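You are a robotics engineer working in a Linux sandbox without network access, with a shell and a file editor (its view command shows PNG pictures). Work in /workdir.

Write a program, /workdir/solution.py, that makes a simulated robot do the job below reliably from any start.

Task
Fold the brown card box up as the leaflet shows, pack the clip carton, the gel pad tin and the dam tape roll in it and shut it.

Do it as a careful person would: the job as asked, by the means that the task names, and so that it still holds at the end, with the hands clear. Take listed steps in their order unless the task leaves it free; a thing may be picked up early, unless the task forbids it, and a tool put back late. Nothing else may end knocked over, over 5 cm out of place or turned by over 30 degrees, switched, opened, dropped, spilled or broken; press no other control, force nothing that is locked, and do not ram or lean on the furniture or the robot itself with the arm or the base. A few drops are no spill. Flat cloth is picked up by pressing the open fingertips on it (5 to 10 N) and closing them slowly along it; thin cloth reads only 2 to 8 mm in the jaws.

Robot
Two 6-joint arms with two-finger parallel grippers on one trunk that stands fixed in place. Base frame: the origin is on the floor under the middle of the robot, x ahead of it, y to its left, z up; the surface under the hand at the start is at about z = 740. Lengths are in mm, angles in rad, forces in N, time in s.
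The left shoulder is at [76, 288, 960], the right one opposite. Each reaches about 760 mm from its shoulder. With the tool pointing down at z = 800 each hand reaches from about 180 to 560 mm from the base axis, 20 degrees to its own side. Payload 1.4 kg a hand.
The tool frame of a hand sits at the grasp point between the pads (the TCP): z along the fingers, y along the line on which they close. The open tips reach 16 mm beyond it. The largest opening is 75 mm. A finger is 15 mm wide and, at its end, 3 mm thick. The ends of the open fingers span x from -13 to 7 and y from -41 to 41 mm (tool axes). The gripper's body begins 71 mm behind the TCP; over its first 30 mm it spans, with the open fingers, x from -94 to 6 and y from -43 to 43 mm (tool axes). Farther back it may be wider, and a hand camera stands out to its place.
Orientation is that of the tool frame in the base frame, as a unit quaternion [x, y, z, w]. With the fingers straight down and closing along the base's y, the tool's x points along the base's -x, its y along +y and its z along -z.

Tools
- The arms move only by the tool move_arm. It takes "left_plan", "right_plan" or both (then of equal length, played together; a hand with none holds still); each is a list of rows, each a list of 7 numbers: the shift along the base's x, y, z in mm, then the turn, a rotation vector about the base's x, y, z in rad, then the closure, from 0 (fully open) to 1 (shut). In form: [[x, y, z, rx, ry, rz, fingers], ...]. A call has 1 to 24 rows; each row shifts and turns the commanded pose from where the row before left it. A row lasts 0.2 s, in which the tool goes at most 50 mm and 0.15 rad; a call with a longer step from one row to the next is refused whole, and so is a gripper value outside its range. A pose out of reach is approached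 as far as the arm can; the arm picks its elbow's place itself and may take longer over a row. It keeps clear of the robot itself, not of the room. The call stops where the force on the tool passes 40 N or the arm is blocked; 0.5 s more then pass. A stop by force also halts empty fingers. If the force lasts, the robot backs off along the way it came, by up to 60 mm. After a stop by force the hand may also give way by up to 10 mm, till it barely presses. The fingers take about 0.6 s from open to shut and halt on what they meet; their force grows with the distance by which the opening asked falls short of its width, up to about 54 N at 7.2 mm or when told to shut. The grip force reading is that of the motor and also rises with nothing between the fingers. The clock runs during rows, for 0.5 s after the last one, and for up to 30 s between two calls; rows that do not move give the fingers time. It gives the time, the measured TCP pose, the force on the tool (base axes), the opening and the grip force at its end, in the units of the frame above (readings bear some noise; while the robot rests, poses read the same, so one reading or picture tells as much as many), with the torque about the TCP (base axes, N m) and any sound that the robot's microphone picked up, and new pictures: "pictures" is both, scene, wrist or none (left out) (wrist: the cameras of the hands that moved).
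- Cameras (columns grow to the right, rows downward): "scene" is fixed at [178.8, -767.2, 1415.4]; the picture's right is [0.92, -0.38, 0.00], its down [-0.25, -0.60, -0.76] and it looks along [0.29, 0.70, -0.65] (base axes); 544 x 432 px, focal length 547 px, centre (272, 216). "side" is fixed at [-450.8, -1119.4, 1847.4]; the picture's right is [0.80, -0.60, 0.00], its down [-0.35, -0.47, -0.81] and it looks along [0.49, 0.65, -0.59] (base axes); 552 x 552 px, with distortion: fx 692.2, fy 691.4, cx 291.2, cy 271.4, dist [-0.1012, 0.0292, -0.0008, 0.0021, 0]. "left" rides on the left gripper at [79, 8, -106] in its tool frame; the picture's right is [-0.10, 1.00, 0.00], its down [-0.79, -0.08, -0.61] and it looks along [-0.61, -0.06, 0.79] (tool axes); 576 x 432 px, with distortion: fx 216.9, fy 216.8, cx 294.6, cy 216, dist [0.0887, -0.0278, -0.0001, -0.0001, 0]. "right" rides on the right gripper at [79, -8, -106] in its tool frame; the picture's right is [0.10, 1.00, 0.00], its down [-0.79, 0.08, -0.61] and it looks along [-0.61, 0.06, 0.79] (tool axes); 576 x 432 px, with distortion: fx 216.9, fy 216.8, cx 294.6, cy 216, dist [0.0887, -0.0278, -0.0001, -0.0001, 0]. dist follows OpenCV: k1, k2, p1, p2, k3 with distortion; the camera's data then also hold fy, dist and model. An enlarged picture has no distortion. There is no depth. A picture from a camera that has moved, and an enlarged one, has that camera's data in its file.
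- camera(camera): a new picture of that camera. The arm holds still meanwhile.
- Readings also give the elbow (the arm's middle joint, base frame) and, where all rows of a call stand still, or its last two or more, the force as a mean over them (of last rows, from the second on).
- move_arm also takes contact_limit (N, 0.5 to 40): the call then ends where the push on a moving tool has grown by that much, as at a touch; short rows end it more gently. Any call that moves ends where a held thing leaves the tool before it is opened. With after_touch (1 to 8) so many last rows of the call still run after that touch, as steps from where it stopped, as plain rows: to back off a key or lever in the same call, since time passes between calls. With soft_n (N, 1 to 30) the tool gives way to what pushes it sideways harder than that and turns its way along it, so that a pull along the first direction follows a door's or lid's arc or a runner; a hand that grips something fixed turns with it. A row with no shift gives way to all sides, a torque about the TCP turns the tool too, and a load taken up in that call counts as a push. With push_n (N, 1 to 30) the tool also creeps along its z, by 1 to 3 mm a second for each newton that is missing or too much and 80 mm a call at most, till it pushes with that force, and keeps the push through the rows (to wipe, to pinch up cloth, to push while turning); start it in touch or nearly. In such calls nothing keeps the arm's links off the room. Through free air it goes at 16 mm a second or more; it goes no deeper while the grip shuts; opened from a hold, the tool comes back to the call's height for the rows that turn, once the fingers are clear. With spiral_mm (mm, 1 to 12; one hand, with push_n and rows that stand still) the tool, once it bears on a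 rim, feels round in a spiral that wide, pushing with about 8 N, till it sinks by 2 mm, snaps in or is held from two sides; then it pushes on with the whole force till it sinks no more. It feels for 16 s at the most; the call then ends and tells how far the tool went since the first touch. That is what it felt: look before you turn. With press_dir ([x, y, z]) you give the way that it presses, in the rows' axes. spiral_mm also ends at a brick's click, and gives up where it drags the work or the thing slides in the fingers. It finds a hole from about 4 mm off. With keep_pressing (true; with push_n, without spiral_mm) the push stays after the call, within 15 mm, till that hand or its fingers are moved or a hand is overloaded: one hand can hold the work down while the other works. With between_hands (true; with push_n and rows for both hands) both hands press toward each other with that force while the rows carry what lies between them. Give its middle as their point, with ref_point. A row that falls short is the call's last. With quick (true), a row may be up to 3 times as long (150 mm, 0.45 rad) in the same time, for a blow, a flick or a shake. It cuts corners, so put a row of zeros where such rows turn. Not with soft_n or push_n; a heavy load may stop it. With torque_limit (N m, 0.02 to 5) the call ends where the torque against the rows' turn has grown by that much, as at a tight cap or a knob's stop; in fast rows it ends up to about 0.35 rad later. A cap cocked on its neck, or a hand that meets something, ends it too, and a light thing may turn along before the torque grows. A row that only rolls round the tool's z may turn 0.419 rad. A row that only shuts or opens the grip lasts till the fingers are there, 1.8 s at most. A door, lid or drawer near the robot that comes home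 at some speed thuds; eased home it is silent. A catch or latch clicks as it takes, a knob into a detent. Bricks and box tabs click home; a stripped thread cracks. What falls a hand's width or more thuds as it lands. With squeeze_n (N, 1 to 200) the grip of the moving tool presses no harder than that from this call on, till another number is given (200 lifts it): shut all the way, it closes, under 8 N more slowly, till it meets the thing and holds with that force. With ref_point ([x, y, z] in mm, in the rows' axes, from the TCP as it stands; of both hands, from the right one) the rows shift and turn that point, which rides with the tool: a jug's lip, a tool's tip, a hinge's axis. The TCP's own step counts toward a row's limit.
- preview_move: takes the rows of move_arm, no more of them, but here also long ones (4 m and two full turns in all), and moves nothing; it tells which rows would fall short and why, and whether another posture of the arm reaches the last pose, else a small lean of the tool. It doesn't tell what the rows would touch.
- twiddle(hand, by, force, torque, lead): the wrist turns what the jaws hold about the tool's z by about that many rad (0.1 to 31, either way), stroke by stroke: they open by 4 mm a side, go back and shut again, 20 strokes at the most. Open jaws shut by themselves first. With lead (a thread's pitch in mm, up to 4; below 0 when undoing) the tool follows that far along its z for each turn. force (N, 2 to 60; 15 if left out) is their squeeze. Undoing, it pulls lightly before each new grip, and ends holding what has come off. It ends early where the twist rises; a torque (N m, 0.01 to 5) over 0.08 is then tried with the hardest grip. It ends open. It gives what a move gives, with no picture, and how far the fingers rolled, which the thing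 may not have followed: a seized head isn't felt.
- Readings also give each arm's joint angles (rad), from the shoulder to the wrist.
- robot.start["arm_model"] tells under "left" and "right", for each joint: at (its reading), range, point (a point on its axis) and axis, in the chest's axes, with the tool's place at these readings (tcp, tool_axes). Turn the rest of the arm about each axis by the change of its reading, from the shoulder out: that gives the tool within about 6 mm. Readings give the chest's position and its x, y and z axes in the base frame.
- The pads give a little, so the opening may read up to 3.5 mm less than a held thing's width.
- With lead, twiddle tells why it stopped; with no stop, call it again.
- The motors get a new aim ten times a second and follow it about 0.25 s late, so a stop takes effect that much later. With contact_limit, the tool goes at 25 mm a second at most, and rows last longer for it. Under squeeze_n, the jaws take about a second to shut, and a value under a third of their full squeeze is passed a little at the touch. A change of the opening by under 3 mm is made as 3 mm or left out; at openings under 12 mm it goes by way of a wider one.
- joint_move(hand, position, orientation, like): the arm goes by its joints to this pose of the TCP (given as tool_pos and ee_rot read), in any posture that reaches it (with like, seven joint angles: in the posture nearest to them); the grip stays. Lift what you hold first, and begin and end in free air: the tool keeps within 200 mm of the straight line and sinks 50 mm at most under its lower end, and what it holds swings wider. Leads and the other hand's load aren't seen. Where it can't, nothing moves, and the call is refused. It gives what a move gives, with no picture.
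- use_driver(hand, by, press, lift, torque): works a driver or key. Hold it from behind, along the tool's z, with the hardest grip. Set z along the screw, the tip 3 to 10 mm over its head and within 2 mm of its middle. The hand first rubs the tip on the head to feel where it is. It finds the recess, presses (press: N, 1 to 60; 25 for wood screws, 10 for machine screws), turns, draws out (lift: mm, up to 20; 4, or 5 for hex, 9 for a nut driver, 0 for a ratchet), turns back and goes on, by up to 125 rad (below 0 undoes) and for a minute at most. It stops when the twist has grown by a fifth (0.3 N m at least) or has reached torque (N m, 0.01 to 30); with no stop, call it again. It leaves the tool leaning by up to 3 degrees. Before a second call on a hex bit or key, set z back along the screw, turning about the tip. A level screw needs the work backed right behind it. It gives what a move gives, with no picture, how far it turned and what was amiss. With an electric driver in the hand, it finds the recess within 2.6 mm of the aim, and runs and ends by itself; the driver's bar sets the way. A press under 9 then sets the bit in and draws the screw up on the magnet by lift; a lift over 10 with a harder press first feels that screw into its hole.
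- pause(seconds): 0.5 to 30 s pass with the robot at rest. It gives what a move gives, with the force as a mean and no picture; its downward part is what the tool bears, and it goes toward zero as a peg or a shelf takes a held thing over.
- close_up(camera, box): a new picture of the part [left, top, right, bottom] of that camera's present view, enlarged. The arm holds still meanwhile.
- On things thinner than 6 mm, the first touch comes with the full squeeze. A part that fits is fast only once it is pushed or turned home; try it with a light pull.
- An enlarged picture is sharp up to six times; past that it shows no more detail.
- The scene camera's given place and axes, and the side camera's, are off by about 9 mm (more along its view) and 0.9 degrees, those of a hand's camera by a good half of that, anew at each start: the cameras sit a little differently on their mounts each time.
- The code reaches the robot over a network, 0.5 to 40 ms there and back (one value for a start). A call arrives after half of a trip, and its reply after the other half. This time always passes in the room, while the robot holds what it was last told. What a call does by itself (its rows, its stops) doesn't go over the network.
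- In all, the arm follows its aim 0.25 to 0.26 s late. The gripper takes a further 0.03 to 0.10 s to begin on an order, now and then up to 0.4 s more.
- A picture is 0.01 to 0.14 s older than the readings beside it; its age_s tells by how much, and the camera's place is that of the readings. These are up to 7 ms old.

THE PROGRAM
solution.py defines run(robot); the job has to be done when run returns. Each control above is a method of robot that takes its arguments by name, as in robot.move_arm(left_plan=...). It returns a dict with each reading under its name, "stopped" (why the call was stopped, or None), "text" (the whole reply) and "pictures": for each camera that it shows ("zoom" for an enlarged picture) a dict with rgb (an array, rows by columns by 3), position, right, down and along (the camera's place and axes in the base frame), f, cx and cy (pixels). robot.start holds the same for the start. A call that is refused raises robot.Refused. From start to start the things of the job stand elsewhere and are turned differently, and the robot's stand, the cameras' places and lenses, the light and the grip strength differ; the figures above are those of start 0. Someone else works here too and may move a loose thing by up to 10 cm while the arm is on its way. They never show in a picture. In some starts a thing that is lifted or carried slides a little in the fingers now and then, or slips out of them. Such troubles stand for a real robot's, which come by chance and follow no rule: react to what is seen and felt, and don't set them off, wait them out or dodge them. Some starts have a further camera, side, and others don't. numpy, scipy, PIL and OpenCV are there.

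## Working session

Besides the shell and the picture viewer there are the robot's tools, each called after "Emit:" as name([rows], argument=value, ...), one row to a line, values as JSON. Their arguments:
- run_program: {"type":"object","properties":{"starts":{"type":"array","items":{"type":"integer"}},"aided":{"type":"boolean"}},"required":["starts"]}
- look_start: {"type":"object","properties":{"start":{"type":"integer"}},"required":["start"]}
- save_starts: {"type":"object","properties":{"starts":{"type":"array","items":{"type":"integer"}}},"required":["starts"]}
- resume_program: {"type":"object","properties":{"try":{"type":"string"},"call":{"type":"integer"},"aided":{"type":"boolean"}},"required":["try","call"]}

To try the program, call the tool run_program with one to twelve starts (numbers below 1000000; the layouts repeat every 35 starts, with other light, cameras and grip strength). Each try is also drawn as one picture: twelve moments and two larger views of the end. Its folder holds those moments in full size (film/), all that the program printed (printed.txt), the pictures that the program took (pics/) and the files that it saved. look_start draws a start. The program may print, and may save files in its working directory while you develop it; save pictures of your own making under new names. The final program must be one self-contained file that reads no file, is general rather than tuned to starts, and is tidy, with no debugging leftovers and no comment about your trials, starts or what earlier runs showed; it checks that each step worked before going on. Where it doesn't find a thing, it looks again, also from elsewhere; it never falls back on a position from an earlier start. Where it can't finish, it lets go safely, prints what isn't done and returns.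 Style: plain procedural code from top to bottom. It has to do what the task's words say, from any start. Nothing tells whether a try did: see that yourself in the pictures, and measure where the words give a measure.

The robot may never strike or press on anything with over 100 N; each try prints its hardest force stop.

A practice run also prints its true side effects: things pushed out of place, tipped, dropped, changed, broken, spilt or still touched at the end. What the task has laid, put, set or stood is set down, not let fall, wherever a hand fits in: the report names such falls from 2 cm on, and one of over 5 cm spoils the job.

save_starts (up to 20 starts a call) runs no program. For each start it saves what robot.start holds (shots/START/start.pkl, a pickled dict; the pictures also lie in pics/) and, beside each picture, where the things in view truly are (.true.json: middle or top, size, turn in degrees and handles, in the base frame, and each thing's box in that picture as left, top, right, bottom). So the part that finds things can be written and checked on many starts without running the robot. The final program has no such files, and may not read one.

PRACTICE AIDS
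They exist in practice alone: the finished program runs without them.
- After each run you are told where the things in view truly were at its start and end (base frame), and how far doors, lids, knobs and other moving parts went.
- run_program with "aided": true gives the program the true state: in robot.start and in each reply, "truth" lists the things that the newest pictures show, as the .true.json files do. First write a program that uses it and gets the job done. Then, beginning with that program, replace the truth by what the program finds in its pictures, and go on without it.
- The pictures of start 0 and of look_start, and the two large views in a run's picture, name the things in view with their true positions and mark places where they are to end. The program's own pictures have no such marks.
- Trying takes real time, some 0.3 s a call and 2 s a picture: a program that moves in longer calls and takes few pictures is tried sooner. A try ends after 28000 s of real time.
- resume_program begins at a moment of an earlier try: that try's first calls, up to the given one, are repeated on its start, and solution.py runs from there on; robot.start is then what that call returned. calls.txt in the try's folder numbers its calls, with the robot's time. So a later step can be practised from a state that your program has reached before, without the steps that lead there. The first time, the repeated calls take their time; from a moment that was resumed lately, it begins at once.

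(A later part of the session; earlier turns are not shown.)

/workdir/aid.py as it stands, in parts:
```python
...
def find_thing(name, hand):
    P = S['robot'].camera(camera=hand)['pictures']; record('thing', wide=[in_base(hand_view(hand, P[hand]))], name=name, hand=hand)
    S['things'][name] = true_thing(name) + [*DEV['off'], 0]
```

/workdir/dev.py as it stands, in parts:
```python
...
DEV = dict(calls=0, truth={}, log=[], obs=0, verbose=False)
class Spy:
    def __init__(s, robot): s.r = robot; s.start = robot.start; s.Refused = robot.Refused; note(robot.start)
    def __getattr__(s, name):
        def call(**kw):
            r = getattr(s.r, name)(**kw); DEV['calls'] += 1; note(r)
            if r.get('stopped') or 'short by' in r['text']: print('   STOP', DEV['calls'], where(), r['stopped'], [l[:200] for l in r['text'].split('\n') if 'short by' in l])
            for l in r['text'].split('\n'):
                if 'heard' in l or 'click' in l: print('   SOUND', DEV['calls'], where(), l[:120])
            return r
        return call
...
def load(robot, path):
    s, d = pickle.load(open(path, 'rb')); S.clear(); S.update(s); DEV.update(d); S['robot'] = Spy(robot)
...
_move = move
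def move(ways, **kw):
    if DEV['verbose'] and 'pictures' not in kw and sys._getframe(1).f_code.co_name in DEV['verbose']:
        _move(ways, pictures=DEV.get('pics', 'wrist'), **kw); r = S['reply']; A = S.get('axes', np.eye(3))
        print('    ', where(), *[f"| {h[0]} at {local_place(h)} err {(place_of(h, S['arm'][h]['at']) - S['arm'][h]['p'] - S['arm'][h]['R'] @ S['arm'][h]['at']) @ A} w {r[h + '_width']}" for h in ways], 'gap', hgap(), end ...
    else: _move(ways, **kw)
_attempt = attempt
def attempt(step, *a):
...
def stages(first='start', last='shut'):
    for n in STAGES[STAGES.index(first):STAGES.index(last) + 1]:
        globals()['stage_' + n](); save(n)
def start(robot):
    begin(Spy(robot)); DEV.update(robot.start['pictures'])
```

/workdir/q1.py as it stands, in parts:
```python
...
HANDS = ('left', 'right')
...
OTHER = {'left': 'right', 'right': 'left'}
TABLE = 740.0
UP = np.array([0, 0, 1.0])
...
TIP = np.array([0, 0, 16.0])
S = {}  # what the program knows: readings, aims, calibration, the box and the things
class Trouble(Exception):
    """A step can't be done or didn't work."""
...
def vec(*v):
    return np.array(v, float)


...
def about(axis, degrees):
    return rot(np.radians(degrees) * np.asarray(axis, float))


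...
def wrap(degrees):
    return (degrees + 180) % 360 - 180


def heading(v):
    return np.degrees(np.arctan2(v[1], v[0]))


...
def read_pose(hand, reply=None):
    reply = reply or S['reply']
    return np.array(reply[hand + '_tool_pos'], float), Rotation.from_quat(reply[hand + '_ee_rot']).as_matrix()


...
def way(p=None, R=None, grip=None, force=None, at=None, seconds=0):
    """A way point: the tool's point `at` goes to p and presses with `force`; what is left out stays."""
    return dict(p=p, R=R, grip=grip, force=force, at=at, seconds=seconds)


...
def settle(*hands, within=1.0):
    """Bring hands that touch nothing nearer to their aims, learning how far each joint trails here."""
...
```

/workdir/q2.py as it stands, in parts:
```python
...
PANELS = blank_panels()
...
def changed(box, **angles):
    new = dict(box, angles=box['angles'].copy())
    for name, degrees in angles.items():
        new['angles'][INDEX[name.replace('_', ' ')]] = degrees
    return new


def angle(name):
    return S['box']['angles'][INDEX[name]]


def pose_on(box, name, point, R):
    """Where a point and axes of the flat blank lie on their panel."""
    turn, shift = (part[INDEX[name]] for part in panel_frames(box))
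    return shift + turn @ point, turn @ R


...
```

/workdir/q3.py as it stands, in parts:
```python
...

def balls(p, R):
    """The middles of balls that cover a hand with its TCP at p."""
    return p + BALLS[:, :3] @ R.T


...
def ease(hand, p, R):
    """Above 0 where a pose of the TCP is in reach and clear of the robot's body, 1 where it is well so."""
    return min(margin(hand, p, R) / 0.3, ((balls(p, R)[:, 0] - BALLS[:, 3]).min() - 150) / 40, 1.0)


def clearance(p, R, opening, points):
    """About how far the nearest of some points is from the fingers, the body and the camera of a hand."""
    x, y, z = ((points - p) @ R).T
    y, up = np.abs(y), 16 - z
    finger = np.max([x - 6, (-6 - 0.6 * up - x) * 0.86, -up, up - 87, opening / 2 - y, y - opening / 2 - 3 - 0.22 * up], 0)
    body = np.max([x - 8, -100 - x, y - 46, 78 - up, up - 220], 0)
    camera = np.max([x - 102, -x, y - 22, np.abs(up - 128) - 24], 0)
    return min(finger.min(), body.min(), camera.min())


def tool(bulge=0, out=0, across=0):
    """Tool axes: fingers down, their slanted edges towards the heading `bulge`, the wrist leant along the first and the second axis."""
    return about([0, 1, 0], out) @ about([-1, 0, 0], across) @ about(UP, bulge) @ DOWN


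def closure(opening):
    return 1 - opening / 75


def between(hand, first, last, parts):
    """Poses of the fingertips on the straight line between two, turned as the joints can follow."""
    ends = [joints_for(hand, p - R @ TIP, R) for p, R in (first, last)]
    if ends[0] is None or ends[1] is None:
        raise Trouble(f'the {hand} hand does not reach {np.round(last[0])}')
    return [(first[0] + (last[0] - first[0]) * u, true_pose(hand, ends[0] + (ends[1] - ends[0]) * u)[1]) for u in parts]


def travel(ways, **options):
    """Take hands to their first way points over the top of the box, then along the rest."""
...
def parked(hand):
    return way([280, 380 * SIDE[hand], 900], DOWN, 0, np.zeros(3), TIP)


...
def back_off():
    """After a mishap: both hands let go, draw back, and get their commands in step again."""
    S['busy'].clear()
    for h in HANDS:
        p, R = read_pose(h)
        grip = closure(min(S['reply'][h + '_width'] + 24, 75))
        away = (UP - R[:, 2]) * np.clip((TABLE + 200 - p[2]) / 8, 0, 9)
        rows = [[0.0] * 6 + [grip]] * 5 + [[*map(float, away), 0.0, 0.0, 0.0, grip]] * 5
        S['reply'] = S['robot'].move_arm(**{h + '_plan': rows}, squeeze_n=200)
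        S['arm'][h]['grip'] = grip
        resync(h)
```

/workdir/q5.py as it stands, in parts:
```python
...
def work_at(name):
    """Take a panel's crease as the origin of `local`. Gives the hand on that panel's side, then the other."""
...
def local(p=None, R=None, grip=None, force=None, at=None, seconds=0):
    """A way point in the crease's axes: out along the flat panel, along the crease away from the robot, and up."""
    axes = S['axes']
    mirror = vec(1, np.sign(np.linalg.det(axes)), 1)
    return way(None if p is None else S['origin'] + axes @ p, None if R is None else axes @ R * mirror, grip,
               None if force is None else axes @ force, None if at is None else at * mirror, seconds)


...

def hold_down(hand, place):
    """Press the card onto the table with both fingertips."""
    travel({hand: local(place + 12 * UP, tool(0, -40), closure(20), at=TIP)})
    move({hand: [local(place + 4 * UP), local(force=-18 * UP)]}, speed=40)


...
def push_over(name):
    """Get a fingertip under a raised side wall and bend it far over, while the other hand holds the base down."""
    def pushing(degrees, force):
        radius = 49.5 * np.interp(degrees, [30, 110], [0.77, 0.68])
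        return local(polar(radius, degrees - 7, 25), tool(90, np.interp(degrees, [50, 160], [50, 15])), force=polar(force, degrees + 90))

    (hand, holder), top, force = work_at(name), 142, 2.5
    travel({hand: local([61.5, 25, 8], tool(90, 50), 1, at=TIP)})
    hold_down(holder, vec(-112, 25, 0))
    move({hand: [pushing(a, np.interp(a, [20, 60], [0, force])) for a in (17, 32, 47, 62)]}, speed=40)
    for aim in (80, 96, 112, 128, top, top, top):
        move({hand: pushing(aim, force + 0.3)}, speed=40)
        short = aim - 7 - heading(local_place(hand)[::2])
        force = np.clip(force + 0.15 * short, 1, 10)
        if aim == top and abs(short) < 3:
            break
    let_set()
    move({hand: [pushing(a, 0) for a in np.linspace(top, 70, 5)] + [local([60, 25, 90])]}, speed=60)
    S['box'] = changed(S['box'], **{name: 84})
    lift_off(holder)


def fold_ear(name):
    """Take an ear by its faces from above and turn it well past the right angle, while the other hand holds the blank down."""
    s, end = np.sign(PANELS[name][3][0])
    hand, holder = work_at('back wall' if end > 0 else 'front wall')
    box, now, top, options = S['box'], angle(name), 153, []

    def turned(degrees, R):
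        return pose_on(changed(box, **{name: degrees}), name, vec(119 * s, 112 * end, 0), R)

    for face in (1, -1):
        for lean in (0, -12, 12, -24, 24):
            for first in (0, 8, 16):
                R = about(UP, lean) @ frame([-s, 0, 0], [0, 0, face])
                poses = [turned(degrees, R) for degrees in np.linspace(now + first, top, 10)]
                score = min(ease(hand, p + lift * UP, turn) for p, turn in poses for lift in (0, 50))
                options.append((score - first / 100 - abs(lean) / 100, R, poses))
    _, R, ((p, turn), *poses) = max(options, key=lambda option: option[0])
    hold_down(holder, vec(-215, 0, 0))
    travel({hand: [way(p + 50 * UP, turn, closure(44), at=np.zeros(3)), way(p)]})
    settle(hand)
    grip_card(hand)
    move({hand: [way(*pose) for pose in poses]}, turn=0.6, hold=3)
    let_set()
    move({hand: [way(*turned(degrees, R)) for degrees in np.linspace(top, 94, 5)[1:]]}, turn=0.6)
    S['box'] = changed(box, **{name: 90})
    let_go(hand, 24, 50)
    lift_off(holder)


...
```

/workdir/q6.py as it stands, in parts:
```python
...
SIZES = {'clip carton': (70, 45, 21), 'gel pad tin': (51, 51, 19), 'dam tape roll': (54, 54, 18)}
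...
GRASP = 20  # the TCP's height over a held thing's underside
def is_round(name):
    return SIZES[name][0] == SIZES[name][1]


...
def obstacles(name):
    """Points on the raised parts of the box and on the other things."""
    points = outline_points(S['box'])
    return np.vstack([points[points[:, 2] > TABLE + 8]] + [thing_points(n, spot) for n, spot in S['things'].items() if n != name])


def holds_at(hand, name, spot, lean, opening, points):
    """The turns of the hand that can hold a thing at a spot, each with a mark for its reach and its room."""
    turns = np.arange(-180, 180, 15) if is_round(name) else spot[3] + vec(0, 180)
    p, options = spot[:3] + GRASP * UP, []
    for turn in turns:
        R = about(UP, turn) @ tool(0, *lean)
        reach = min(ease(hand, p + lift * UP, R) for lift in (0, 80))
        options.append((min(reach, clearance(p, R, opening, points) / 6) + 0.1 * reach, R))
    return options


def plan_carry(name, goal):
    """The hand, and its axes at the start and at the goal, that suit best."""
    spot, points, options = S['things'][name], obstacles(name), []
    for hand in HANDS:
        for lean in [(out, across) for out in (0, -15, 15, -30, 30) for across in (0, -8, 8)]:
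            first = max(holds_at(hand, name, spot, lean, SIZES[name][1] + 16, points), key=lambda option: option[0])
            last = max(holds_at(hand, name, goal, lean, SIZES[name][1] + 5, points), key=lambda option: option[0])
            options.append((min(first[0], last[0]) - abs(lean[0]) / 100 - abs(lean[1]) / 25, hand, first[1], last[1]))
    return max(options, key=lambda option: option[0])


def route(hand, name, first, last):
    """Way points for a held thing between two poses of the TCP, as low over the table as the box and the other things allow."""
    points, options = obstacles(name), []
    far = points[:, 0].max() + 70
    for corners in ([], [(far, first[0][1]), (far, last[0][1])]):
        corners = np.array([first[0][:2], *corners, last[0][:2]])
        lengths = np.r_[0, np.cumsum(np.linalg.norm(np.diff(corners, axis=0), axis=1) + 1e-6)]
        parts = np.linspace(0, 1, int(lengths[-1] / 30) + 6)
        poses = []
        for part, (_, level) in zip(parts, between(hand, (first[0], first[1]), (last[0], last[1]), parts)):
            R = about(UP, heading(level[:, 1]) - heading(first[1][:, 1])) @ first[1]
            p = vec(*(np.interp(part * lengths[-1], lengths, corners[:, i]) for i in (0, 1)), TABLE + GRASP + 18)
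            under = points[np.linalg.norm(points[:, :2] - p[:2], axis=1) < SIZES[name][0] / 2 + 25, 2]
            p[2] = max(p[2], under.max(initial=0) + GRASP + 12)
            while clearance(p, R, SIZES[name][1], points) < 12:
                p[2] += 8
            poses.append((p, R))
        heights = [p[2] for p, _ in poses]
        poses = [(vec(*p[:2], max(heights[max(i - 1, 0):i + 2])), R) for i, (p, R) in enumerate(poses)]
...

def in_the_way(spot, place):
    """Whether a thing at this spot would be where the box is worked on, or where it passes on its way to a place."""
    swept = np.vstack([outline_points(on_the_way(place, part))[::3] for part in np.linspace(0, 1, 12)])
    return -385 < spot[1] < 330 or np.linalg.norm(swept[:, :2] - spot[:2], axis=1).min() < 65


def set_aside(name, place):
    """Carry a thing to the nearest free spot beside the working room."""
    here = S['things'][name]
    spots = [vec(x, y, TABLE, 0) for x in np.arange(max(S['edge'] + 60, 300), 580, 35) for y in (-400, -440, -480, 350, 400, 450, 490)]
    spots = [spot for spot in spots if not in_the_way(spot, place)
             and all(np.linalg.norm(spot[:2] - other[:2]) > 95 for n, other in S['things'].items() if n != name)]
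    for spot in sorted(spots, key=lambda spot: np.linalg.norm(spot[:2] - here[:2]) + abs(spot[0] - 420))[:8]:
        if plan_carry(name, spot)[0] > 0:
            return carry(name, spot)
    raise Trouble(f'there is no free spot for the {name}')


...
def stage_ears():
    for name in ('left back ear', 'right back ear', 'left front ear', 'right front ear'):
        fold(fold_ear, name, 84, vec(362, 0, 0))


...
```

```bash
cd /workdir; python - <<'E'
s=open('q6.py').read()
a=s.index('def holds_at('); b=s.index('def in_the_way(')
s=s[:a]+'''def holds_at(hand, name, spot, lean, opening, points):
    """The turns of the hand that can hold a thing at a spot, each with a mark for its reach and its room. A spot's turn may be left open."""
    p, options = spot[:3] + GRASP * UP, []
    for turn in np.arange(-180, 180, 15) if is_round(name) or np.isnan(spot[3]) else spot[3] + vec(0, 180):
        R = about(UP, turn) @ tool(0, *lean)
        reach = min(ease(hand, p + lift * UP, R) for lift in (0, 75))
        if reach > 0.2 and (not is_round(name) or not np.isnan(spot[3])) | True:
            options.append((min(reach, clearance(p, R, opening, points) / 6), turn, R))
    return options


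def route(hand, name, first, last):
    """Way points for a held thing between two poses of the TCP, as low over the table as the box and the other things allow."""
    points, options = obstacles(name), []
    far = points[:, 0].max() + 70
    for corners in ([], [(far, first[0][1]), (far, last[0][1])]):
        corners = np.array([first[0][:2], *corners, last[0][:2]])
        lengths = np.r_[0, np.cumsum(np.linalg.norm(np.diff(corners, axis=0), axis=1) + 1e-6)]
        parts, poses = np.linspace(0, 1, int(lengths[-1] / 30) + 6), []
        for part, (_, turned) in zip(parts, between(hand, *[(p + R @ TIP, R) for p, R in (first, last)], parts)):
            R = about(UP, heading(turned[:, 1]) - heading(first[1][:, 1])) @ first[1]
            p = vec(*(np.interp(part * lengths[-1], lengths, corners[:, i]) for i in (0, 1)), TABLE + GRASP + 18)
            under = points[np.linalg.norm(points[:, :2] - p[:2], axis=1) < SIZES[name][0] / 2 + 25, 2]
            p[2] = max(p[2], under.max(initial=0) + GRASP + 14)
            while clearance(p, R, SIZES[name][1], points) < 12:
                p[2] += 8
            poses.append((p, R))
        heights = [p[2] for p, _ in poses]
        poses = [(vec(*p[:2], max(heights[max(i - 1, 0):i + 2])), R) for i, (p, R) in enumerate(poses)]
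        if all(ease(hand, *pose) > 0.1 for pose in poses):
            options.append((max(heights) + lengths[-1] / 20, [way(*pose) for pose in poses]))
    return min(options, key=lambda option: option[0], default=(0, None))[1]


def plan_carry(name, goal):
    """The hand that suits best, and its axes at the start and at the goal. None where there is no way."""
    spot, points, options = S['things'][name], obstacles(name), []
    for lean in [(out, across) for across in (0, -8, 8) for out in (0, 15, -15, 30, -30, 45)]:
        for hand in HANDS:
            firsts = holds_at(hand, name, spot, lean, SIZES[name][1] + 16, points)
            lasts = holds_at(hand, name, goal, lean, SIZES[name][1] + 5, points) if firsts else []
            options += [(min(a[0], b[0]) - abs(lean[0]) / 100 - abs(lean[1]) / 25 - abs(wrap(a[1] - b[1])) / 600, hand, a[2], b[2]) for a in firsts for b in lasts]
        if options and max(option[0] for option in options) > 0.75:
            break
    for score, hand, first, last in sorted(options, key=lambda option: -option[0])[:40:2]:
        if score > -0.6 and route(hand, name, (spot[:3] + GRASP * UP, first), (goal[:3] + GRASP * UP, last)):
            return hand, first, last


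def carry(name, goal):
    """Pick a thing up and set it down at a spot."""
    width = SIZES[name][1]
    for _ in range(4):
        spot, plan = S['things'][name], plan_carry(name, goal)
        if plan is None:
            raise Trouble(f'no hand can carry the {name}')
        hand, first, last = plan
        travel({OTHER[hand]: parked(OTHER[hand]), hand: way(spot[:3] + (GRASP + 75) * UP, first, 0, at=np.zeros(3))}, hold=3)
        find_thing(name, hand)
        twist = 0 if is_round(name) else wrap(2 * (S['things'][name][3] - spot[3])) / 2
        if np.linalg.norm(S['things'][name][:2] - spot[:2]) < 10 and abs(twist) < 8:
            break
    else:
        raise Trouble(f'the {name} does not stay in its place')
    p, end, first = S['things'][name][:3] + GRASP * UP, goal[:3] + GRASP * UP, about(UP, twist) @ first
    path = route(hand, name, (p, first), (end, last))
    if path is None:
        raise Trouble(f'there is no way for the {name}')
    move({hand: way(p + 30 * UP, first, closure(min(width + 18, 75)))})
    settle(hand, within=1.5)
    move({hand: way(p)}, speed=60)
    move({hand: way(grip=1)}, hold=6, squeeze_n=20)
    if not width - 6 < S['reply'][hand + '_width'] < width + 3:
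        raise Trouble(f'the hand missed the {name}')
    move({hand: path + [way(end + 28 * UP, last)]}, speed=120)
    settle(hand)
    move({hand: [way(end), way(force=-1.5 * UP)]}, speed=40)
    S['things'][name] = vec(*goal[:3], heading(last[:, 1]) - 90)
    move({hand: [way(force=np.zeros(3)), way(grip=closure(width + 6), seconds=0.8), way(seconds=0.6), way(end + 70 * UP)]}, speed=80, squeeze_n=200)


'''.replace(" and (not is_round(name) or not np.isnan(spot[3])) | True","")+s[b:]
s=s.replace("spots = [vec(x, y, TABLE, 0) for","spots = [vec(x, y, TABLE, np.nan) for").replace("if plan_carry(name, spot)[0] > 0:","if plan_carry(name, spot):").replace("(-400, -440, -480, 350, 400, 450, 490)","(-410, -450, -490, 350, 400, 450, 490)").replace("> 95 for n","> 100 for n")
open('q6.py','w').write(s)
s=open('q3.py').read()
s=s.replace('''    return min(finger.min(), body.min(), camera.min())''','''    return min(finger.min(), body.min(), camera.min(), (p + HAND_CORNERS @ R.T)[:, 2].min() - TABLE)''')
s=s.replace('''

def balls(''','''HAND_CORNERS = np.array([[-100, -46, -62], [-100, 46, -62], [102, -22, -88], [102, 22, -88]], float)


def balls(''',1)
s=s.replace('"""About how far the nearest of some points is from','"""About how far the table or the nearest of some points is from')
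open('q3.py','w').write(s)
E
(python dry.py [5,8,14,3] -sstart > /tmp/a.txt &  python dry.py "[20,14]" > /tmp/b.txt; wait); cat /tmp/a.txt /tmp/b.txt | cut -c1-230 | sed 's/array//g'
```

```text
== layout 5
TROUBLE set_aside(clip carton) there is no free spot for the clip carton
TROUBLE set_aside(clip carton) there is no free spot for the clip carton
TROUBLE set_aside(clip carton) there is no free spot for the clip carton
TROUBLE set_aside(clip carton) there is no free spot for the clip carton
GAVE UP the clip carton is in the way ['set_aside', 'set_aside', 'set_aside', 'set_aside']
== layout 8
['set_aside', 'set_aside', 'slide_bla'] {'cli': ([ 430., -410.,  740.,   30.]), 'gel': ([ 535., -410.,  740.,   90.]), 'dam': ([463., 340., 740.,  59.])}
== layout 14
['set_aside', 'set_aside', 'slide_bla'] {'cli': ([ 411., -410.,  740.,  -15.]), 'gel': ([ 516., -410.,  740.,  -75.]), 'dam': ([595., 521., 740.,  22.])}
== layout 3
['set_aside', 'set_aside', 'slide_bla'] {'cli': ([ 405., -410.,  740.,  -15.]), 'gel': ([ 510., -410.,  740.,  -75.]), 'dam': ([415., 521., 740., -67.])}
== layout 20
['set_aside', 'slide_bla', 'slide_bla'] {'cli': ([ 305., -404.,  740.,  161.]), 'gel': ([ 504., -468.,  740., -153.]), 'dam': ([440., 350., 740., -30.])}
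TROUBLE shift_by_side([362.   0.   0.]) the box is out of reach
TROUBLE shift_by_side([362.   0.   0.]) the box is out of reach
TROUBLE shift_by_side([362.   0.   0.]) the box is out of reach
TROUBLE shift_by_side([362.   0.   0.]) the box is out of reach
TROUBLE shift_by_side([362.   0.   0.]) the box is out of reach
TROUBLE shift_by_side([362.   0.   0.]) the box is out of reach
TROUBLE shift_by_side([362.   0.   0.]) the box is out of reach
GAVE UP the box could not be brought to its working place ['set_aside', 'slide_bla', 'slide_bla', 'pry_up', 'push_over', 'pry_up', 'push_over', 'shift_by_', 'shift_by_', 'shift_by_', 'shift_by_', 'shift_by_', 'shift_by_', 'shift_b
== layout 14
['set_aside', 'set_aside', 'slide_bla'] {'cli': ([ 411., -410.,  740.,  -15.]), 'gel': ([ 516., -410.,  740.,  -75.]), 'dam': ([595., 521., 740.,  22.])}
TROUBLE shift_by_side([362.   0.   0.]) the box is out of reach
TROUBLE shift_by_side([362.   0.   0.]) the box is out of reach
TROUBLE shift_by_side([362.   0.   0.]) the box is out of reach
TROUBLE shift_by_side([362.   0.   0.]) the box is out of reach
TROUBLE shift_by_side([362.   0.   0.]) the box is out of reach
TROUBLE shift_by_side([362.   0.   0.]) the box is out of reach
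TROUBLE shift_by_side([362.   0.   0.]) the box is out of reach
GAVE UP the box could not be brought to its working place ['set_aside', 'set_aside', 'slide_bla', 'pry_up', 'push_over', 'pry_up', 'push_over', 'shift_by_', 'shift_by_', 'shift_by_', 'shift_by_', 'shift_by_', 'shift_by_', 'shift_b
```

```bash
cd /workdir; python - <<'E'
s=open('q3.py').read()
s=s.replace(''', (p + HAND_CORNERS @ R.T)[:, 2].min() - TABLE)''',')').replace('''HAND_CORNERS = np.array([[-100, -46, -62], [-100, 46, -62], [102, -22, -88], [102, 22, -88]], float)
''','').replace('how far the table or the nearest','how far the nearest')
open('q3.py','w').write(s)
s=open('q6.py').read()
s=s.replace("for across in (0, -8, 8) for out in (0, 15, -15, 30, -30, 45)]","for across in (0, -8, 8) for out in (0, 15, -15, 30, -30, -42)]")
open('q6.py','w').write(s)
E
cat > /tmp/e3.py <<'E'
import numpy as np
G={}; exec(''.join(open('/workdir/'+f).read() for f in ('q1.py','q2.py','q3.py')),G); globals().update(G)
S['cal']={h:np.zeros(17) for h in HANDS}
for x,y,t in ((648,-156,-27),(648,-156,-70),(648,-156,60),(600,-156,-70),(560,-156,-70)):
  print(x,y,t)
  for ac in (0,-10,10,-20,20):
    print('  ',ac,[round(float(max(min(ease('right',vec(x,y,760+l),about(UP,tt)@tool(0,o,ac)) for l in (0,75)) for tt in (t,t+180))),2) for o in (0,-15,-30,-42)])
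E
python /tmp/e3.py; (python dry.py [5] -sstart > /tmp/a.txt &  python dry.py "[20,14]" > /tmp/b.txt; wait); cat /tmp/a.txt /tmp/b.txt | cut -c1-230 | sed 's/array//g'
```

```text
648 -156 -27
   0 [-3.33, -3.33, -3.33, 0.92]
   -10 [-3.33, -3.33, 0.35, 1.0]
   10 [-3.33, -3.33, -3.33, -3.33]
   -20 [-3.33, -3.33, 1.0, 1.0]
   20 [-1.22, -3.33, -3.33, -3.33]
648 -156 -70
   0 [-3.33, -3.33, -3.33, -3.33]
   -10 [-3.33, -3.33, -3.33, -3.33]
   10 [-3.33, -3.33, -3.33, -3.33]
   -20 [-3.33, -0.06, 0.49, 0.75]
   20 [0.15, -3.33, -3.33, -3.33]
648 -156 60
   0 [-3.33, -3.33, -3.33, 0.4]
   -10 [-3.33, -3.33, -3.33, -3.33]
   10 [-3.33, -3.33, 0.17, 1.0]
   -20 [-0.87, -3.33, -3.33, -3.33]
   20 [-3.33, -3.33, 1.0, 1.0]
600 -156 -70
   0 [-3.33, -3.33, -3.33, -3.33]
   -10 [-0.54, 0.25, 0.51, 0.54]
   10 [0.35, -0.06, -3.33, -3.33]
   -20 [1.0, 1.0, 1.0, 1.0]
   20 [1.0, 1.0, 1.0, 1.0]
560 -156 -70
   0 [-0.06, -0.18, -0.13, -3.33]
   -10 [1.0, 1.0, 1.0, 1.0]
   10 [1.0, 1.0, 1.0, 1.0]
   -20 [1.0, 1.0, 1.0, 1.0]
   20 [1.0, 1.0, 1.0, 1.0]
== layout 5
['set_aside', 'set_aside', 'slide_bla'] {'cli': ([ 440., -410.,  740.,  -30.]), 'gel': ([ 545., -410.,  740.,   90.]), 'dam': ([524., 415., 740., -78.])}
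== layout 20
['set_aside', 'slide_bla', 'slide_bla'] {'cli': ([ 305., -404.,  740.,  161.]), 'gel': ([ 504., -468.,  740., -153.]), 'dam': ([440., 350., 740., -30.])}
!! roll_front(inner wall) 1028 roll_front ['r m=0.74 x=255 c=99'] gap=12 [([362., -60., 782.])]
!! roll_front(inner wall) 1030 roll_front ['r m=0.75 x=255 c=99'] gap=13 [([362., -63., 766.])]
!! raise_back(back wall) 1063 raise_back ['r m=0.56 x=255 c=99'] gap=6 [([362., 105., 894.])]
!! shut_lid(lid) 1129 shut_lid travel ['r m=0.48 x=173 c=20', 'l m=0.07 x=173 c=40'] gap=265 [([462., -73., 810.]), ([441., 224., 803.])]
== layout 14
['set_aside', 'set_aside', 'slide_bla'] {'cli': ([ 411., -410.,  740.,  -15.]), 'gel': ([ 516., -410.,  740.,  -75.]), 'dam': ([595., 521., 740.,  22.])}
```

```bash
cd /workdir; sed -i 's/for across in (0, -8, 8) for out/for across in (0, -8, 8, -16, 16) for out/; s#abs(lean\[1\]) / 25#abs(lean[1]) / 30#' q6.py
cat > x.py <<'E'
def run(robot):
    start(robot)
    try: stages()
    except Trouble as e: print('GAVE UP', e)
E
./mk.sh q1.py q2.py q3.py q4.py q5.py q6.py dev.py aid.py x.py; python -c "exec(open('solution.py').read())"
```

```text
(no output)
```

Emit:
run_program(starts=[12,4], aided=true)

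```text
start 12: the program ran to its end; ended at 297 s after 126 calls; force stops 0; side effects: none; picture: runs/063_start12/film.png
truly, at the start (base frame, mm): brown card box middle [316.0, -39.0, 741.0], turned -86.0 degrees; clip carton middle [433.0, -305.0, 750.0], turned 31.0 degrees; brown card box inside top [318.0, -39.0, 743.0], turned -86.0 degrees; gel pad tin middle [323.0, -341.0, 749.0], turned -97.0 degrees; dam tape roll middle [405.0, 160.0, 749.0], turned -166.0 degrees; brown card box left side middle [308.0, 72.0, 741.0], turned to 0.0 degrees (shut 90.0, open 0.0); brown card box left front ear middle [214.0, 65.0, 741.0], turned to -0.0 degrees (shut 90.0, open 0.0); brown card box front wall middle [223.0, -46.0, 741.0], turned to -0.0 degrees (shut 90.0, open 0.0); brown card box wall top middle [195.0, -48.0, 741.0], turned to -0.0 degrees (shut 90.0, open 0.0); brown card box inner wall middle [168.0, -50.0, 741.0], turned to -0.0 degrees (shut 90.0, open 0.0); brown card box left back ear middle [401.0, 78.0, 741.0], turned to 0.0 degrees (shut 90.0, open 0.0); brown card box back wall middle [410.0, -33.0, 741.0], turned to -0.0 degrees (shut 90.0, open 0.0); brown card box right side middle [324.0, -150.0, 741.0], turned to 0.0 degrees (shut 90.0, open 0.0); brown card box right front ear middle [229.0, -157.0, 741.0], turned to -0.0 degrees (shut 90.0, open 0.0); brown card box left lid wing middle [494.0, 74.0, 741.0], turned to 0.0 degrees (shut 90.0, open 0.0); brown card box right back ear middle [417.0, -143.0, 741.0], turned to 0.0 degrees (shut 90.0, open 0.0)
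truly, at the end (base frame, mm): brown card box middle [316.0, -39.0, 741.0], turned -86.0 degrees; clip carton middle [400.0, -409.0, 750.0], turned 30.0 degrees; brown card box inside top [318.0, -39.0, 743.0], turned -86.0 degrees; gel pad tin middle [295.0, -408.0, 749.0], turned -97.0 degrees; dam tape roll middle [399.0, 162.0, 749.0], turned -163.0 degrees; brown card box right front ear middle [229.0, -157.0, 741.0], turned to -0.0 degrees (shut 90.0, open 0.0); brown card box right side middle [324.0, -150.0, 741.0], turned to 0.0 degrees (shut 90.0, open 0.0); brown card box right back ear middle [417.0, -143.0, 741.0], turned to 0.0 degrees (shut 90.0, open 0.0); brown card box left side middle [308.0, 72.0, 741.0], turned to 0.0 degrees (shut 90.0, open 0.0); brown card box left front ear middle [214.0, 65.0, 741.0], turned to -0.0 degrees (shut 90.0, open 0.0); brown card box left back ear middle [401.0, 78.0, 741.0], turned to 0.0 degrees (shut 90.0, open 0.0); brown card box front wall middle [223.0, -46.0, 741.0], turned to -0.0 degrees (shut 90.0, open 0.0); brown card box right lid wing middle [508.0, -126.0, 741.0], turned to 0.0 degrees (shut 90.0, open 0.0); brown card box wall top middle [195.0, -48.0, 741.0], turned to -0.0 degrees (shut 90.0, open 0.0); brown card box inner wall middle [168.0, -50.0, 741.0], turned to -0.0 degrees (shut 90.0, open 0.0); brown card box back wall middle [410.0, -33.0, 741.0], turned to -0.0 degrees (shut 90.0, open 0.0)
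truly, parts that move: brown card box left side turns from 90 (shut) to 0 (open) degrees: 0 at the start, 0 to 0 on the way, 0 at the end; brown card box left front ear turns from 90 (shut) to 0 (open) degrees: -0 at the start, -0 to -0 on the way, -0 at the end; brown card box front wall turns from 90 (shut) to 0 (open) degrees: -0 at the start, -0 to -0 on the way, -0 at the end; brown card box wall top turns from 90 (shut) to 0 (open) degrees: -0 at the start, -0 to -0 on the way, -0 at the end; brown card box inner wall turns from 90 (shut) to 0 (open) degrees: -0 at the start, -0 to -0 on the way, -0 at the end; brown card box left back ear turns from 90 (shut) to 0 (open) degrees: 0 at the start, 0 to 0 on the way, 0 at the end; brown card box back wall turns from 90 (shut) to 0 (open) degrees: -0 at the start, -0 to -0 on the way, -0 at the end; brown card box right side turns from 90 (shut) to 0 (open) degrees: 0 at the start, 0 to 0 on the way, 0 at the end
off [2.2 0.3 0. ] -0.27 scene [16.2  3.8  6.6] [-0.6  0.4 -0.8]
edge 176 box [array([318.2, -38.9, -86.2])]
   thing clip carton [ 435.2 -304.7  739.5   31. ] expected None 0
   thing gel pad tin [ 325.2 -340.7  739.5  -97. ] expected None 0
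   thing dam tape roll [ 407.2  160.3  740.  -166. ] expected None 0
> 20 set_aside clip carton
  T 35  [316.0, -39.0, 741.0] -86.0 0 
   thing clip carton [ 402.2 -408.7  739.5   30. ] expected [ 405. -410.  740.   30.] 0
> 36 set_aside gel pad tin
  T 55  [316.0, -39.0, 741.0] -86.0 0 
   thing gel pad tin [ 297.2 -407.7  739.5  -97. ] expected [ 300. -410.  740. -120.] 0
> 56 set_aside dam tape roll
Trying again: the hand missed the dam tape roll
  T 72  [316.0, -39.0, 741.0] -86.0 0 
> 73 set_aside dam tape roll
Trying again: the hand missed the dam tape roll
  T 89  [316.0, -39.0, 741.0] -86.0 0 
   thing dam tape roll [ 405.2  161.3  740.  -163. ] expected [ 407.2  161.3  740.  -165. ] 0
> 90 set_aside dam tape roll
Trying again: the hand missed the dam tape roll
  T 108  [316.0, -39.0, 741.0] -86.0 0 
   thing dam tape roll [ 403.2  161.3  740.  -163. ] expected [ 405.2  161.3  740.  -163. ] 0
> 109 set_aside dam tape roll
Trying again: the hand missed the dam tape roll
  T 125  [316.0, -39.0, 741.0] -86.0 0 
   thing dam tape roll [ 401.2  162.3  740.  -163. ] expected [ 403.2  161.3  740.  -163. ] 0
GAVE UP the dam tape roll is in the way

start 4: the program ran to its end; ended at 828 s after 349 calls; force stops 0; side effects: none; picture: runs/063_start4/film.png
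truly, at the start (base frame, mm): brown card box middle [457.0, 44.0, 741.0], turned -97.0 degrees; clip carton middle [474.0, -180.0, 750.0], turned 127.0 degrees; brown card box inside top [459.0, 44.0, 743.0], turned -97.0 degrees; gel pad tin middle [388.0, -222.0, 749.0], turned 89.0 degrees; dam tape roll middle [564.0, 239.0, 749.0], turned 42.0 degrees; brown card box inner wall middle [309.0, 62.0, 741.0], turned to -0.0 degrees (shut 90.0, open 0.0); brown card box wall top middle [337.0, 59.0, 741.0], turned to -0.0 degrees (shut 90.0, open 0.0); brown card box front wall middle [364.0, 56.0, 741.0], turned to -0.0 degrees (shut 90.0, open 0.0); brown card box left front ear middle [377.0, 166.0, 741.0], turned to -0.0 degrees (shut 90.0, open 0.0); brown card box left side middle [471.0, 155.0, 741.0], turned to 0.0 degrees (shut 90.0, open 0.0); brown card box right front ear middle [350.0, -54.0, 741.0], turned to -0.0 degrees (shut 90.0, open 0.0); brown card box right side middle [444.0, -66.0, 741.0], turned to 0.0 degrees (shut 90.0, open 0.0); brown card box back wall middle [551.0, 33.0, 741.0], turned to -0.0 degrees (shut 90.0, open 0.0); brown card box left back ear middle [563.0, 143.0, 741.0], turned to 0.0 degrees (shut 90.0, open 0.0); brown card box right back ear middle [537.0, -77.0, 741.0], turned to 0.0 degrees (shut 90.0, open 0.0); brown card box lid middle [638.0, 22.0, 741.0], turned to -0.0 degrees (shut 90.0, open 0.0)
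truly, at the end (base frame, mm): brown card box middle [363.0, 23.0, 742.0], turned 3.0 degrees; clip carton middle [414.0, -413.0, 750.0], turned 120.0 degrees; brown card box inside top [363.0, 24.0, 743.0], turned 3.0 degrees; gel pad tin middle [519.0, -414.0, 749.0], turned 89.0 degrees; dam tape roll middle [457.0, 343.0, 749.0], turned 45.0 degrees; brown card box lid flap middle [349.0, 289.0, 742.0], turned to 0.5 degrees (shut 90.0, open 0.0); brown card box lid middle [353.0, 205.0, 742.0], turned to 0.0 degrees (shut 90.0, open 0.0); brown card box inner wall middle [370.0, -126.0, 742.0], turned to 0.0 degrees (shut 90.0, open 0.0); brown card box left lid wing middle [253.0, 203.0, 742.0], turned to 0.2 degrees (shut 90.0, open 0.0); brown card box wall top middle [369.0, -99.0, 742.0], turned to -0.0 degrees (shut 90.0, open 0.0); brown card box right lid wing middle [453.0, 213.0, 742.0], turned to 0.6 degrees (shut 90.0, open 0.0); brown card box left front ear middle [304.0, -46.0, 771.0], turned to 89.7 degrees (shut 90.0, open 0.0); brown card box front wall middle [367.0, -71.0, 742.0], turned to 0.0 degrees (shut 90.0, open 0.0); brown card box back wall middle [358.0, 116.0, 742.0], turned to -0.0 degrees (shut 90.0, open 0.0); brown card box left back ear middle [295.0, 87.0, 771.0], turned to 85.7 degrees (shut 90.0, open 0.0); brown card box right front ear middle [463.0, -67.0, 764.0], turned to -0.9 degrees (shut 90.0, open 0.0)
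truly, parts that move: brown card box inner wall turns from 90 (shut) to 0 (open) degrees: -0 at the start, -0 to 2.4 on the way, 0 at the end; brown card box wall top turns from 90 (shut) to 0 (open) degrees: -0 at the start, -0.5 to 1.1 on the way, -0 at the end; brown card box front wall turns from 90 (shut) to 0 (open) degrees: -0 at the start, -4.7 to 2 on the way, 0 at the end; brown card box left front ear turns from 90 (shut) to 0 (open) degrees: -0 at the start, -0.9 to 152.7 on the way, 89.7 at the end; brown card box left side turns from 90 (shut) to 0 (open) degrees: 0 at the start, 0 to 134.6 on the way, 79.4 at the end; brown card box right front ear turns from 90 (shut) to 0 (open) degrees: -0 at the start, -2.7 to 0.2 on the way, -0.9 at the end; brown card box right side turns from 90 (shut) to 0 (open) degrees: 0 at the start, -0.1 to 135.8 on the way, 68.9 at the end; brown card box back wall turns from 90 (shut) to 0 (open) degrees: -0 at the start, -0.7 to 1.3 on the way, -0 at the end
ide clip carton
  T 39  [457.0, 44.0, 741.0] -97.0 0 
   thing clip carton [ 407.9 -407.9  739.5  120. ] expected [ 415. -410.  740.  -60.] 0
> 40 set_aside gel pad tin
  T 60  [457.0, 44.0, 741.0] -97.0 0 
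   thing gel pad tin [ 512.9 -408.9  739.5   89. ] expected [ 520. -410.  740.   75.] 0
> 61 set_aside dam tape roll
  T 80  [457.0, 44.0, 741.0] -97.0 0 
   thing dam tape roll [450.9 348.1 740.   45. ] expected [450. 350. 740. -90.] 0
> 81 slide_blank [320.   0. -90.]
  T 92  [329.0, 4.0, 742.0] -91.0 0 rbe=1.3
off [-5.6  5.   0. ] 0.73 scene [ 0.  10.4 -3.6] [-0.1  0.1  0.7]
CHECKPOINT start call 106 t 268.8 real 305
> 106 pry_up left side
  T 121  [330.0, 9.0, 741.0] -91.0 0 ls=16.4
> 121 push_over left side
  T 139  [331.0, 10.0, 741.0] -91.0 0 ls=79.2
> 139 pry_up right side
  T 153  [331.0, 9.0, 741.0] -92.0 0 rs=19.5
> 153 push_over right side
  T 171  [332.0, 9.0, 741.0] -92.0 0 rbe=-1.1 rfe=-1.1 rs=80.0
CHECKPOINT sides call 171 t 418.9 real 428
> 171 shift_by_side [362.   0.   0.]
  T 180  [364.0, -3.0, 742.0] -2.0 0 
> 180 fold_ear left back ear
  T 200  [366.0, -3.0, 742.0] -3.0 0 fw=-1.3 lbe=86.4 ls=77.6
> 200 fold_ear right back ear
  T 220  [357.0, -2.0, 742.0] 1.0 0 fw=0.2 rbe=82.5 rs=71.1
> 220 fold_ear right back ear
Trying again: the left hand does not reach [421.  66. 835.]
   STOP 233 back_off:698 None ['left hand out of reach, approached as far as the arm can: row 9 (row 9: joint 4 at its end (1 is at the shoulder); short by 15.0 mm and 0.0 rad)']
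  T 241  [353.0, -19.0, 742.0] 1.0 0 rbe=86.0 rs=68.9
> 241 shift_by_side [362.   0.   0.]
  T 251  [369.0, -6.0, 742.0] 0.0 0 ls=79.4
> 251 fold_ear left front ear
  T 271  [369.0, -6.0, 742.0] 0.0 0 lfe=90.4
> 271 fold_ear right front ear
Trying again: the right hand does not reach [ 457. -113.  823.]
  T 283  [360.0, 21.0, 742.0] 2.0 0 
> 283 shift_by_side [362.   0.   0.]
  T 293  [372.0, -3.0, 742.0] 1.0 0 
> 293 fold_ear right front ear
Trying again: the right hand does not reach [ 461. -109.  823.]
  T 305  [363.0, 23.0, 741.0] 3.0 0 
> 305 shift_by_side [362.   0.   0.]
  T 315  [370.0, -3.0, 742.0] 0.0 0 
> 315 fold_ear right front ear
Trying again: the right hand does not reach [ 458. -110.  823.]
  T 327  [361.0, 23.0, 742.0] 3.0 0 
> 327 shift_by_side [362.   0.   0.]
  T 337  [371.0, -3.0, 742.0] 1.0 0 
> 337 fold_ear right front ear
Trying again: the right hand does not reach [ 460. -109.  823.]
  T 349  [363.0, 23.0, 742.0] 3.0 0 
GAVE UP the right front ear is not folded
```

```bash
cd /workdir; python - <<'E'
s=open('q5.py').read()
s=s.replace('''def hold_down(hand, place):
    """Press the card onto the table with both fingertips."""
    travel({hand: local(place + 12 * UP, tool(0, -40), closure(20), at=TIP)})''','''def hold_down(hand, place, opening):
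    """Press the card onto the table with both fingertips."""
    travel({hand: local(place + 12 * UP, tool(0, -40), closure(opening), at=TIP)})''')
s=s.replace("hold_down(holder, vec(-112, 25, 0))","hold_down(holder, vec(-112, 25, 0), 20)").replace("hold_down(holder, vec(-215, 0, 0))","hold_down(holder, vec(-215, 25, 0), 60)")
s=s.replace("work_at(name), 142, 2.5","work_at(name), 150, 2.5").replace("for aim in (80, 96, 112, 128, top, top, top):","for aim in (80, 98, 116, 134, top, top, top):").replace("np.linspace(top, 70, 5)] + [local([60, 25, 90])]","np.linspace(top, 74, 5)] + [local([60, 25, 90])]").replace("**{name: 84})","**{name: 87})")
s=s.replace('''    box, now, top, options = S['box'], angle(name), 153, []

    def turned(degrees, R):
        return pose_on(changed(box, **{name: degrees}), name, vec(119 * s, 112 * end, 0), R)
''','''    box, side, point, now, top, options = S['box'], PANELS[name][0], vec(119 * s, 112 * end, 0), angle(name), 153, []

    def turned(degrees, R):
        return pose_on(changed(box, **{name: degrees, side: max(angle(side), 88)}), name, point, R)
''')
s=s.replace('''                score = min(ease(hand, p + lift * UP, turn) for p, turn in poses for lift in (0, 50))
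                options.append((score - first / 100 - abs(lean) / 100, R, poses))
    _, R, ((p, turn), *poses) = max(options, key=lambda option: option[0])
''','''                score = min(ease(hand, p + lift * UP, turn) for p, turn in poses for lift in (0, 70))
                options.append((score - first / 100 - abs(lean) / 100, R, first, poses))
    _, R, first, ((_, turn), *poses) = max(options, key=lambda option: option[0])
    p = pose_on(changed(box, **{name: now + first}), name, point, R)[0]
''')
open('q5.py','w').write(s)
s=open('q3.py').read()
s=s.replace('''    S['busy'].clear()
    for h in HANDS:
        p, R = read_pose(h)
''','''    S['busy'].clear()
    for h in HANDS:
        p, R = read_pose(h)
        slack = np.clip(p - S['arm'][h]['sent'][0], -28, 28)
''').replace('''rows = [[0.0] * 6 + [grip]] * 5 +''','''rows = [[*map(float, slack), 0.0, 0.0, 0.0, S['arm'][h]['grip']]] + [[0.0] * 6 + [grip]] * 5 +''')
open('q3.py','w').write(s)
s=open('q6.py').read()
s=s.replace("vec(362, 0, 0)","vec(358, 0, 0)").replace("raise Trouble(f'the hand missed the {name}')","raise Trouble(f'the hand missed the {name}')")
open('q6.py','w').write(s)
s=open('dev.py').read()
s=s.replace("class Spy:","""LOG = open('log.txt', 'a') if 'runs' in os.getcwd() else sys.stdout
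say = print
def print(*a, **k): say(*a, **k, file=LOG, flush=True)
class Spy:""")
s=s.replace("""    else: _move(ways, **kw)""","""    else: _move(ways, **kw)
    if kw.get('squeeze_n') == 20: print('   grasp', [(S['reply'][h + '_width'], S['reply'][h + '_grasp_force']) for h in ways])""")
open('dev.py','w').write(s)
E
cat > x.py <<'E'
def run(robot):
    start(robot)
    try: stages()
    except Trouble as e: print('GAVE UP', e); say('GAVE UP', e)
E
grep -n "^7[0-1] \|^6[0-9] " runs/063_start12/calls.txt | cut -c1-200; ls runs/063_start12/pics | head -70 | tr '\n' ' '; python dry.py [4]
```

```text
60:60 168.9 s move_arm
61:61 170.0 s move_arm
62:62 171.5 s move_arm
63:63 174.8 s move_arm
64:64 177.5 s move_arm
65:65 178.3 s joint_move
66:66 180.8 s move_arm
67:67 181.5 s joint_move
68:68 187.2 s move_arm
69:69 188.9 s move_arm
70:70 189.0 s close_up
71:71 189.0 s close_up
000_left.json 000_left.png 000_right.json 000_right.png 000_scene.json 000_scene.png 000_side.json 000_side.png 001_scene.json 001_scene.png 002_left.json 002_left.png 006_left.json 006_left.png 007_left.json 007_left.png 008_left.json 008_left.png 010_left.json 010_left.png 012_left.json 012_left.png 016_right.json 016_right.png 020_right.json 020_right.png 021_right.json 021_right.png 023_right.json 023_right.png 024_right.json 024_right.png 028_right.json 028_right.png 031_zoom.json 031_zoom.png 032_left.json 032_left.png 032_right.json 032_right.png 032_scene.json 032_scene.png 034_right.json 034_right.png 047_left.json 047_left.png 047_right.json 047_right.png 047_scene.json 047_scene.png 048_zoom.json 048_zoom.png 049_zoom.json 049_zoom.png 050_zoom.json 050_zoom.png 051_left.json 051_left.png 051_right.json 051_right.png 051_scene.json 051_scene.png 055_right.json 055_right.png 070_left.json 070_left.png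 070_right.json 070_right.png 070_scene.json 070_scene.png == layout 4
['set_aside', 'set_aside', 'set_aside', 'slide_bla'] {'cli': array([ 419., -410.,  740.,  -60.]), 'gel': array([ 524., -410.,  740.,  -90.]), 'dam': array([419., 350., 740.,  90.])}
!! roll_front(inner wall) 1030 roll_front ['r m=0.58 x=312 c=99'] gap=12 [array([419., -60., 782.])]
!! roll_front(inner wall) 1032 roll_front ['r m=0.59 x=312 c=99'] gap=13 [array([419., -63., 766.])]
!! raise_back(back wall) 1065 raise_back ['r m=0.47 x=312 c=99'] gap=6 [array([419., 105., 894.])]
!! carry(dam tape roll) 42 <lambda> travel ['l m=0.06 x=257 c=28', 'r m=0.43 x=173 c=175'] gap=188 [array([342., 265., 911.]), array([ 342., -257.,  911.])]
!! shut_lid(lid) 1131 shut_lid travel ['r m=0.48 x=173 c=20', 'l m=0.04 x=173 c=40'] gap=265 [array([471., -73., 810.]), array([450., 224., 803.])]
```

```bash
cd /workdir; cat > obs.py <<'E'
"""python obs.py RUN numbers [scale]: sheet of the recorded views"""
import sys,pickle,glob,numpy as np,cv2
run=glob.glob(f'runs/{sys.argv[1]}*')[0]; sc=float(sys.argv[3]) if len(sys.argv)>3 else .5; rows=[]
for n in eval(sys.argv[2]):
    o=pickle.load(open(f'{run}/obs_{n:03d}.pkl','rb')); print(n,o['kind'],o['step'])
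    ims=[cv2.resize(c['rgb'][...,::-1],(int(576*sc),int(432*sc)),interpolation=cv2.INTER_AREA) for c in (o.get('close') if len(sys.argv)>4 else o['wide'])]
    rows.append(np.hstack(ims+[ims[0]*0]*(3-len(ims))))
cv2.imwrite('pics/s.png',np.vstack(rows))
E
python obs.py 063_start12 [1,8,9] .8
```

```text
1 things None
8 thing set_aside dam tape roll
9 box set_aside dam tape roll
```

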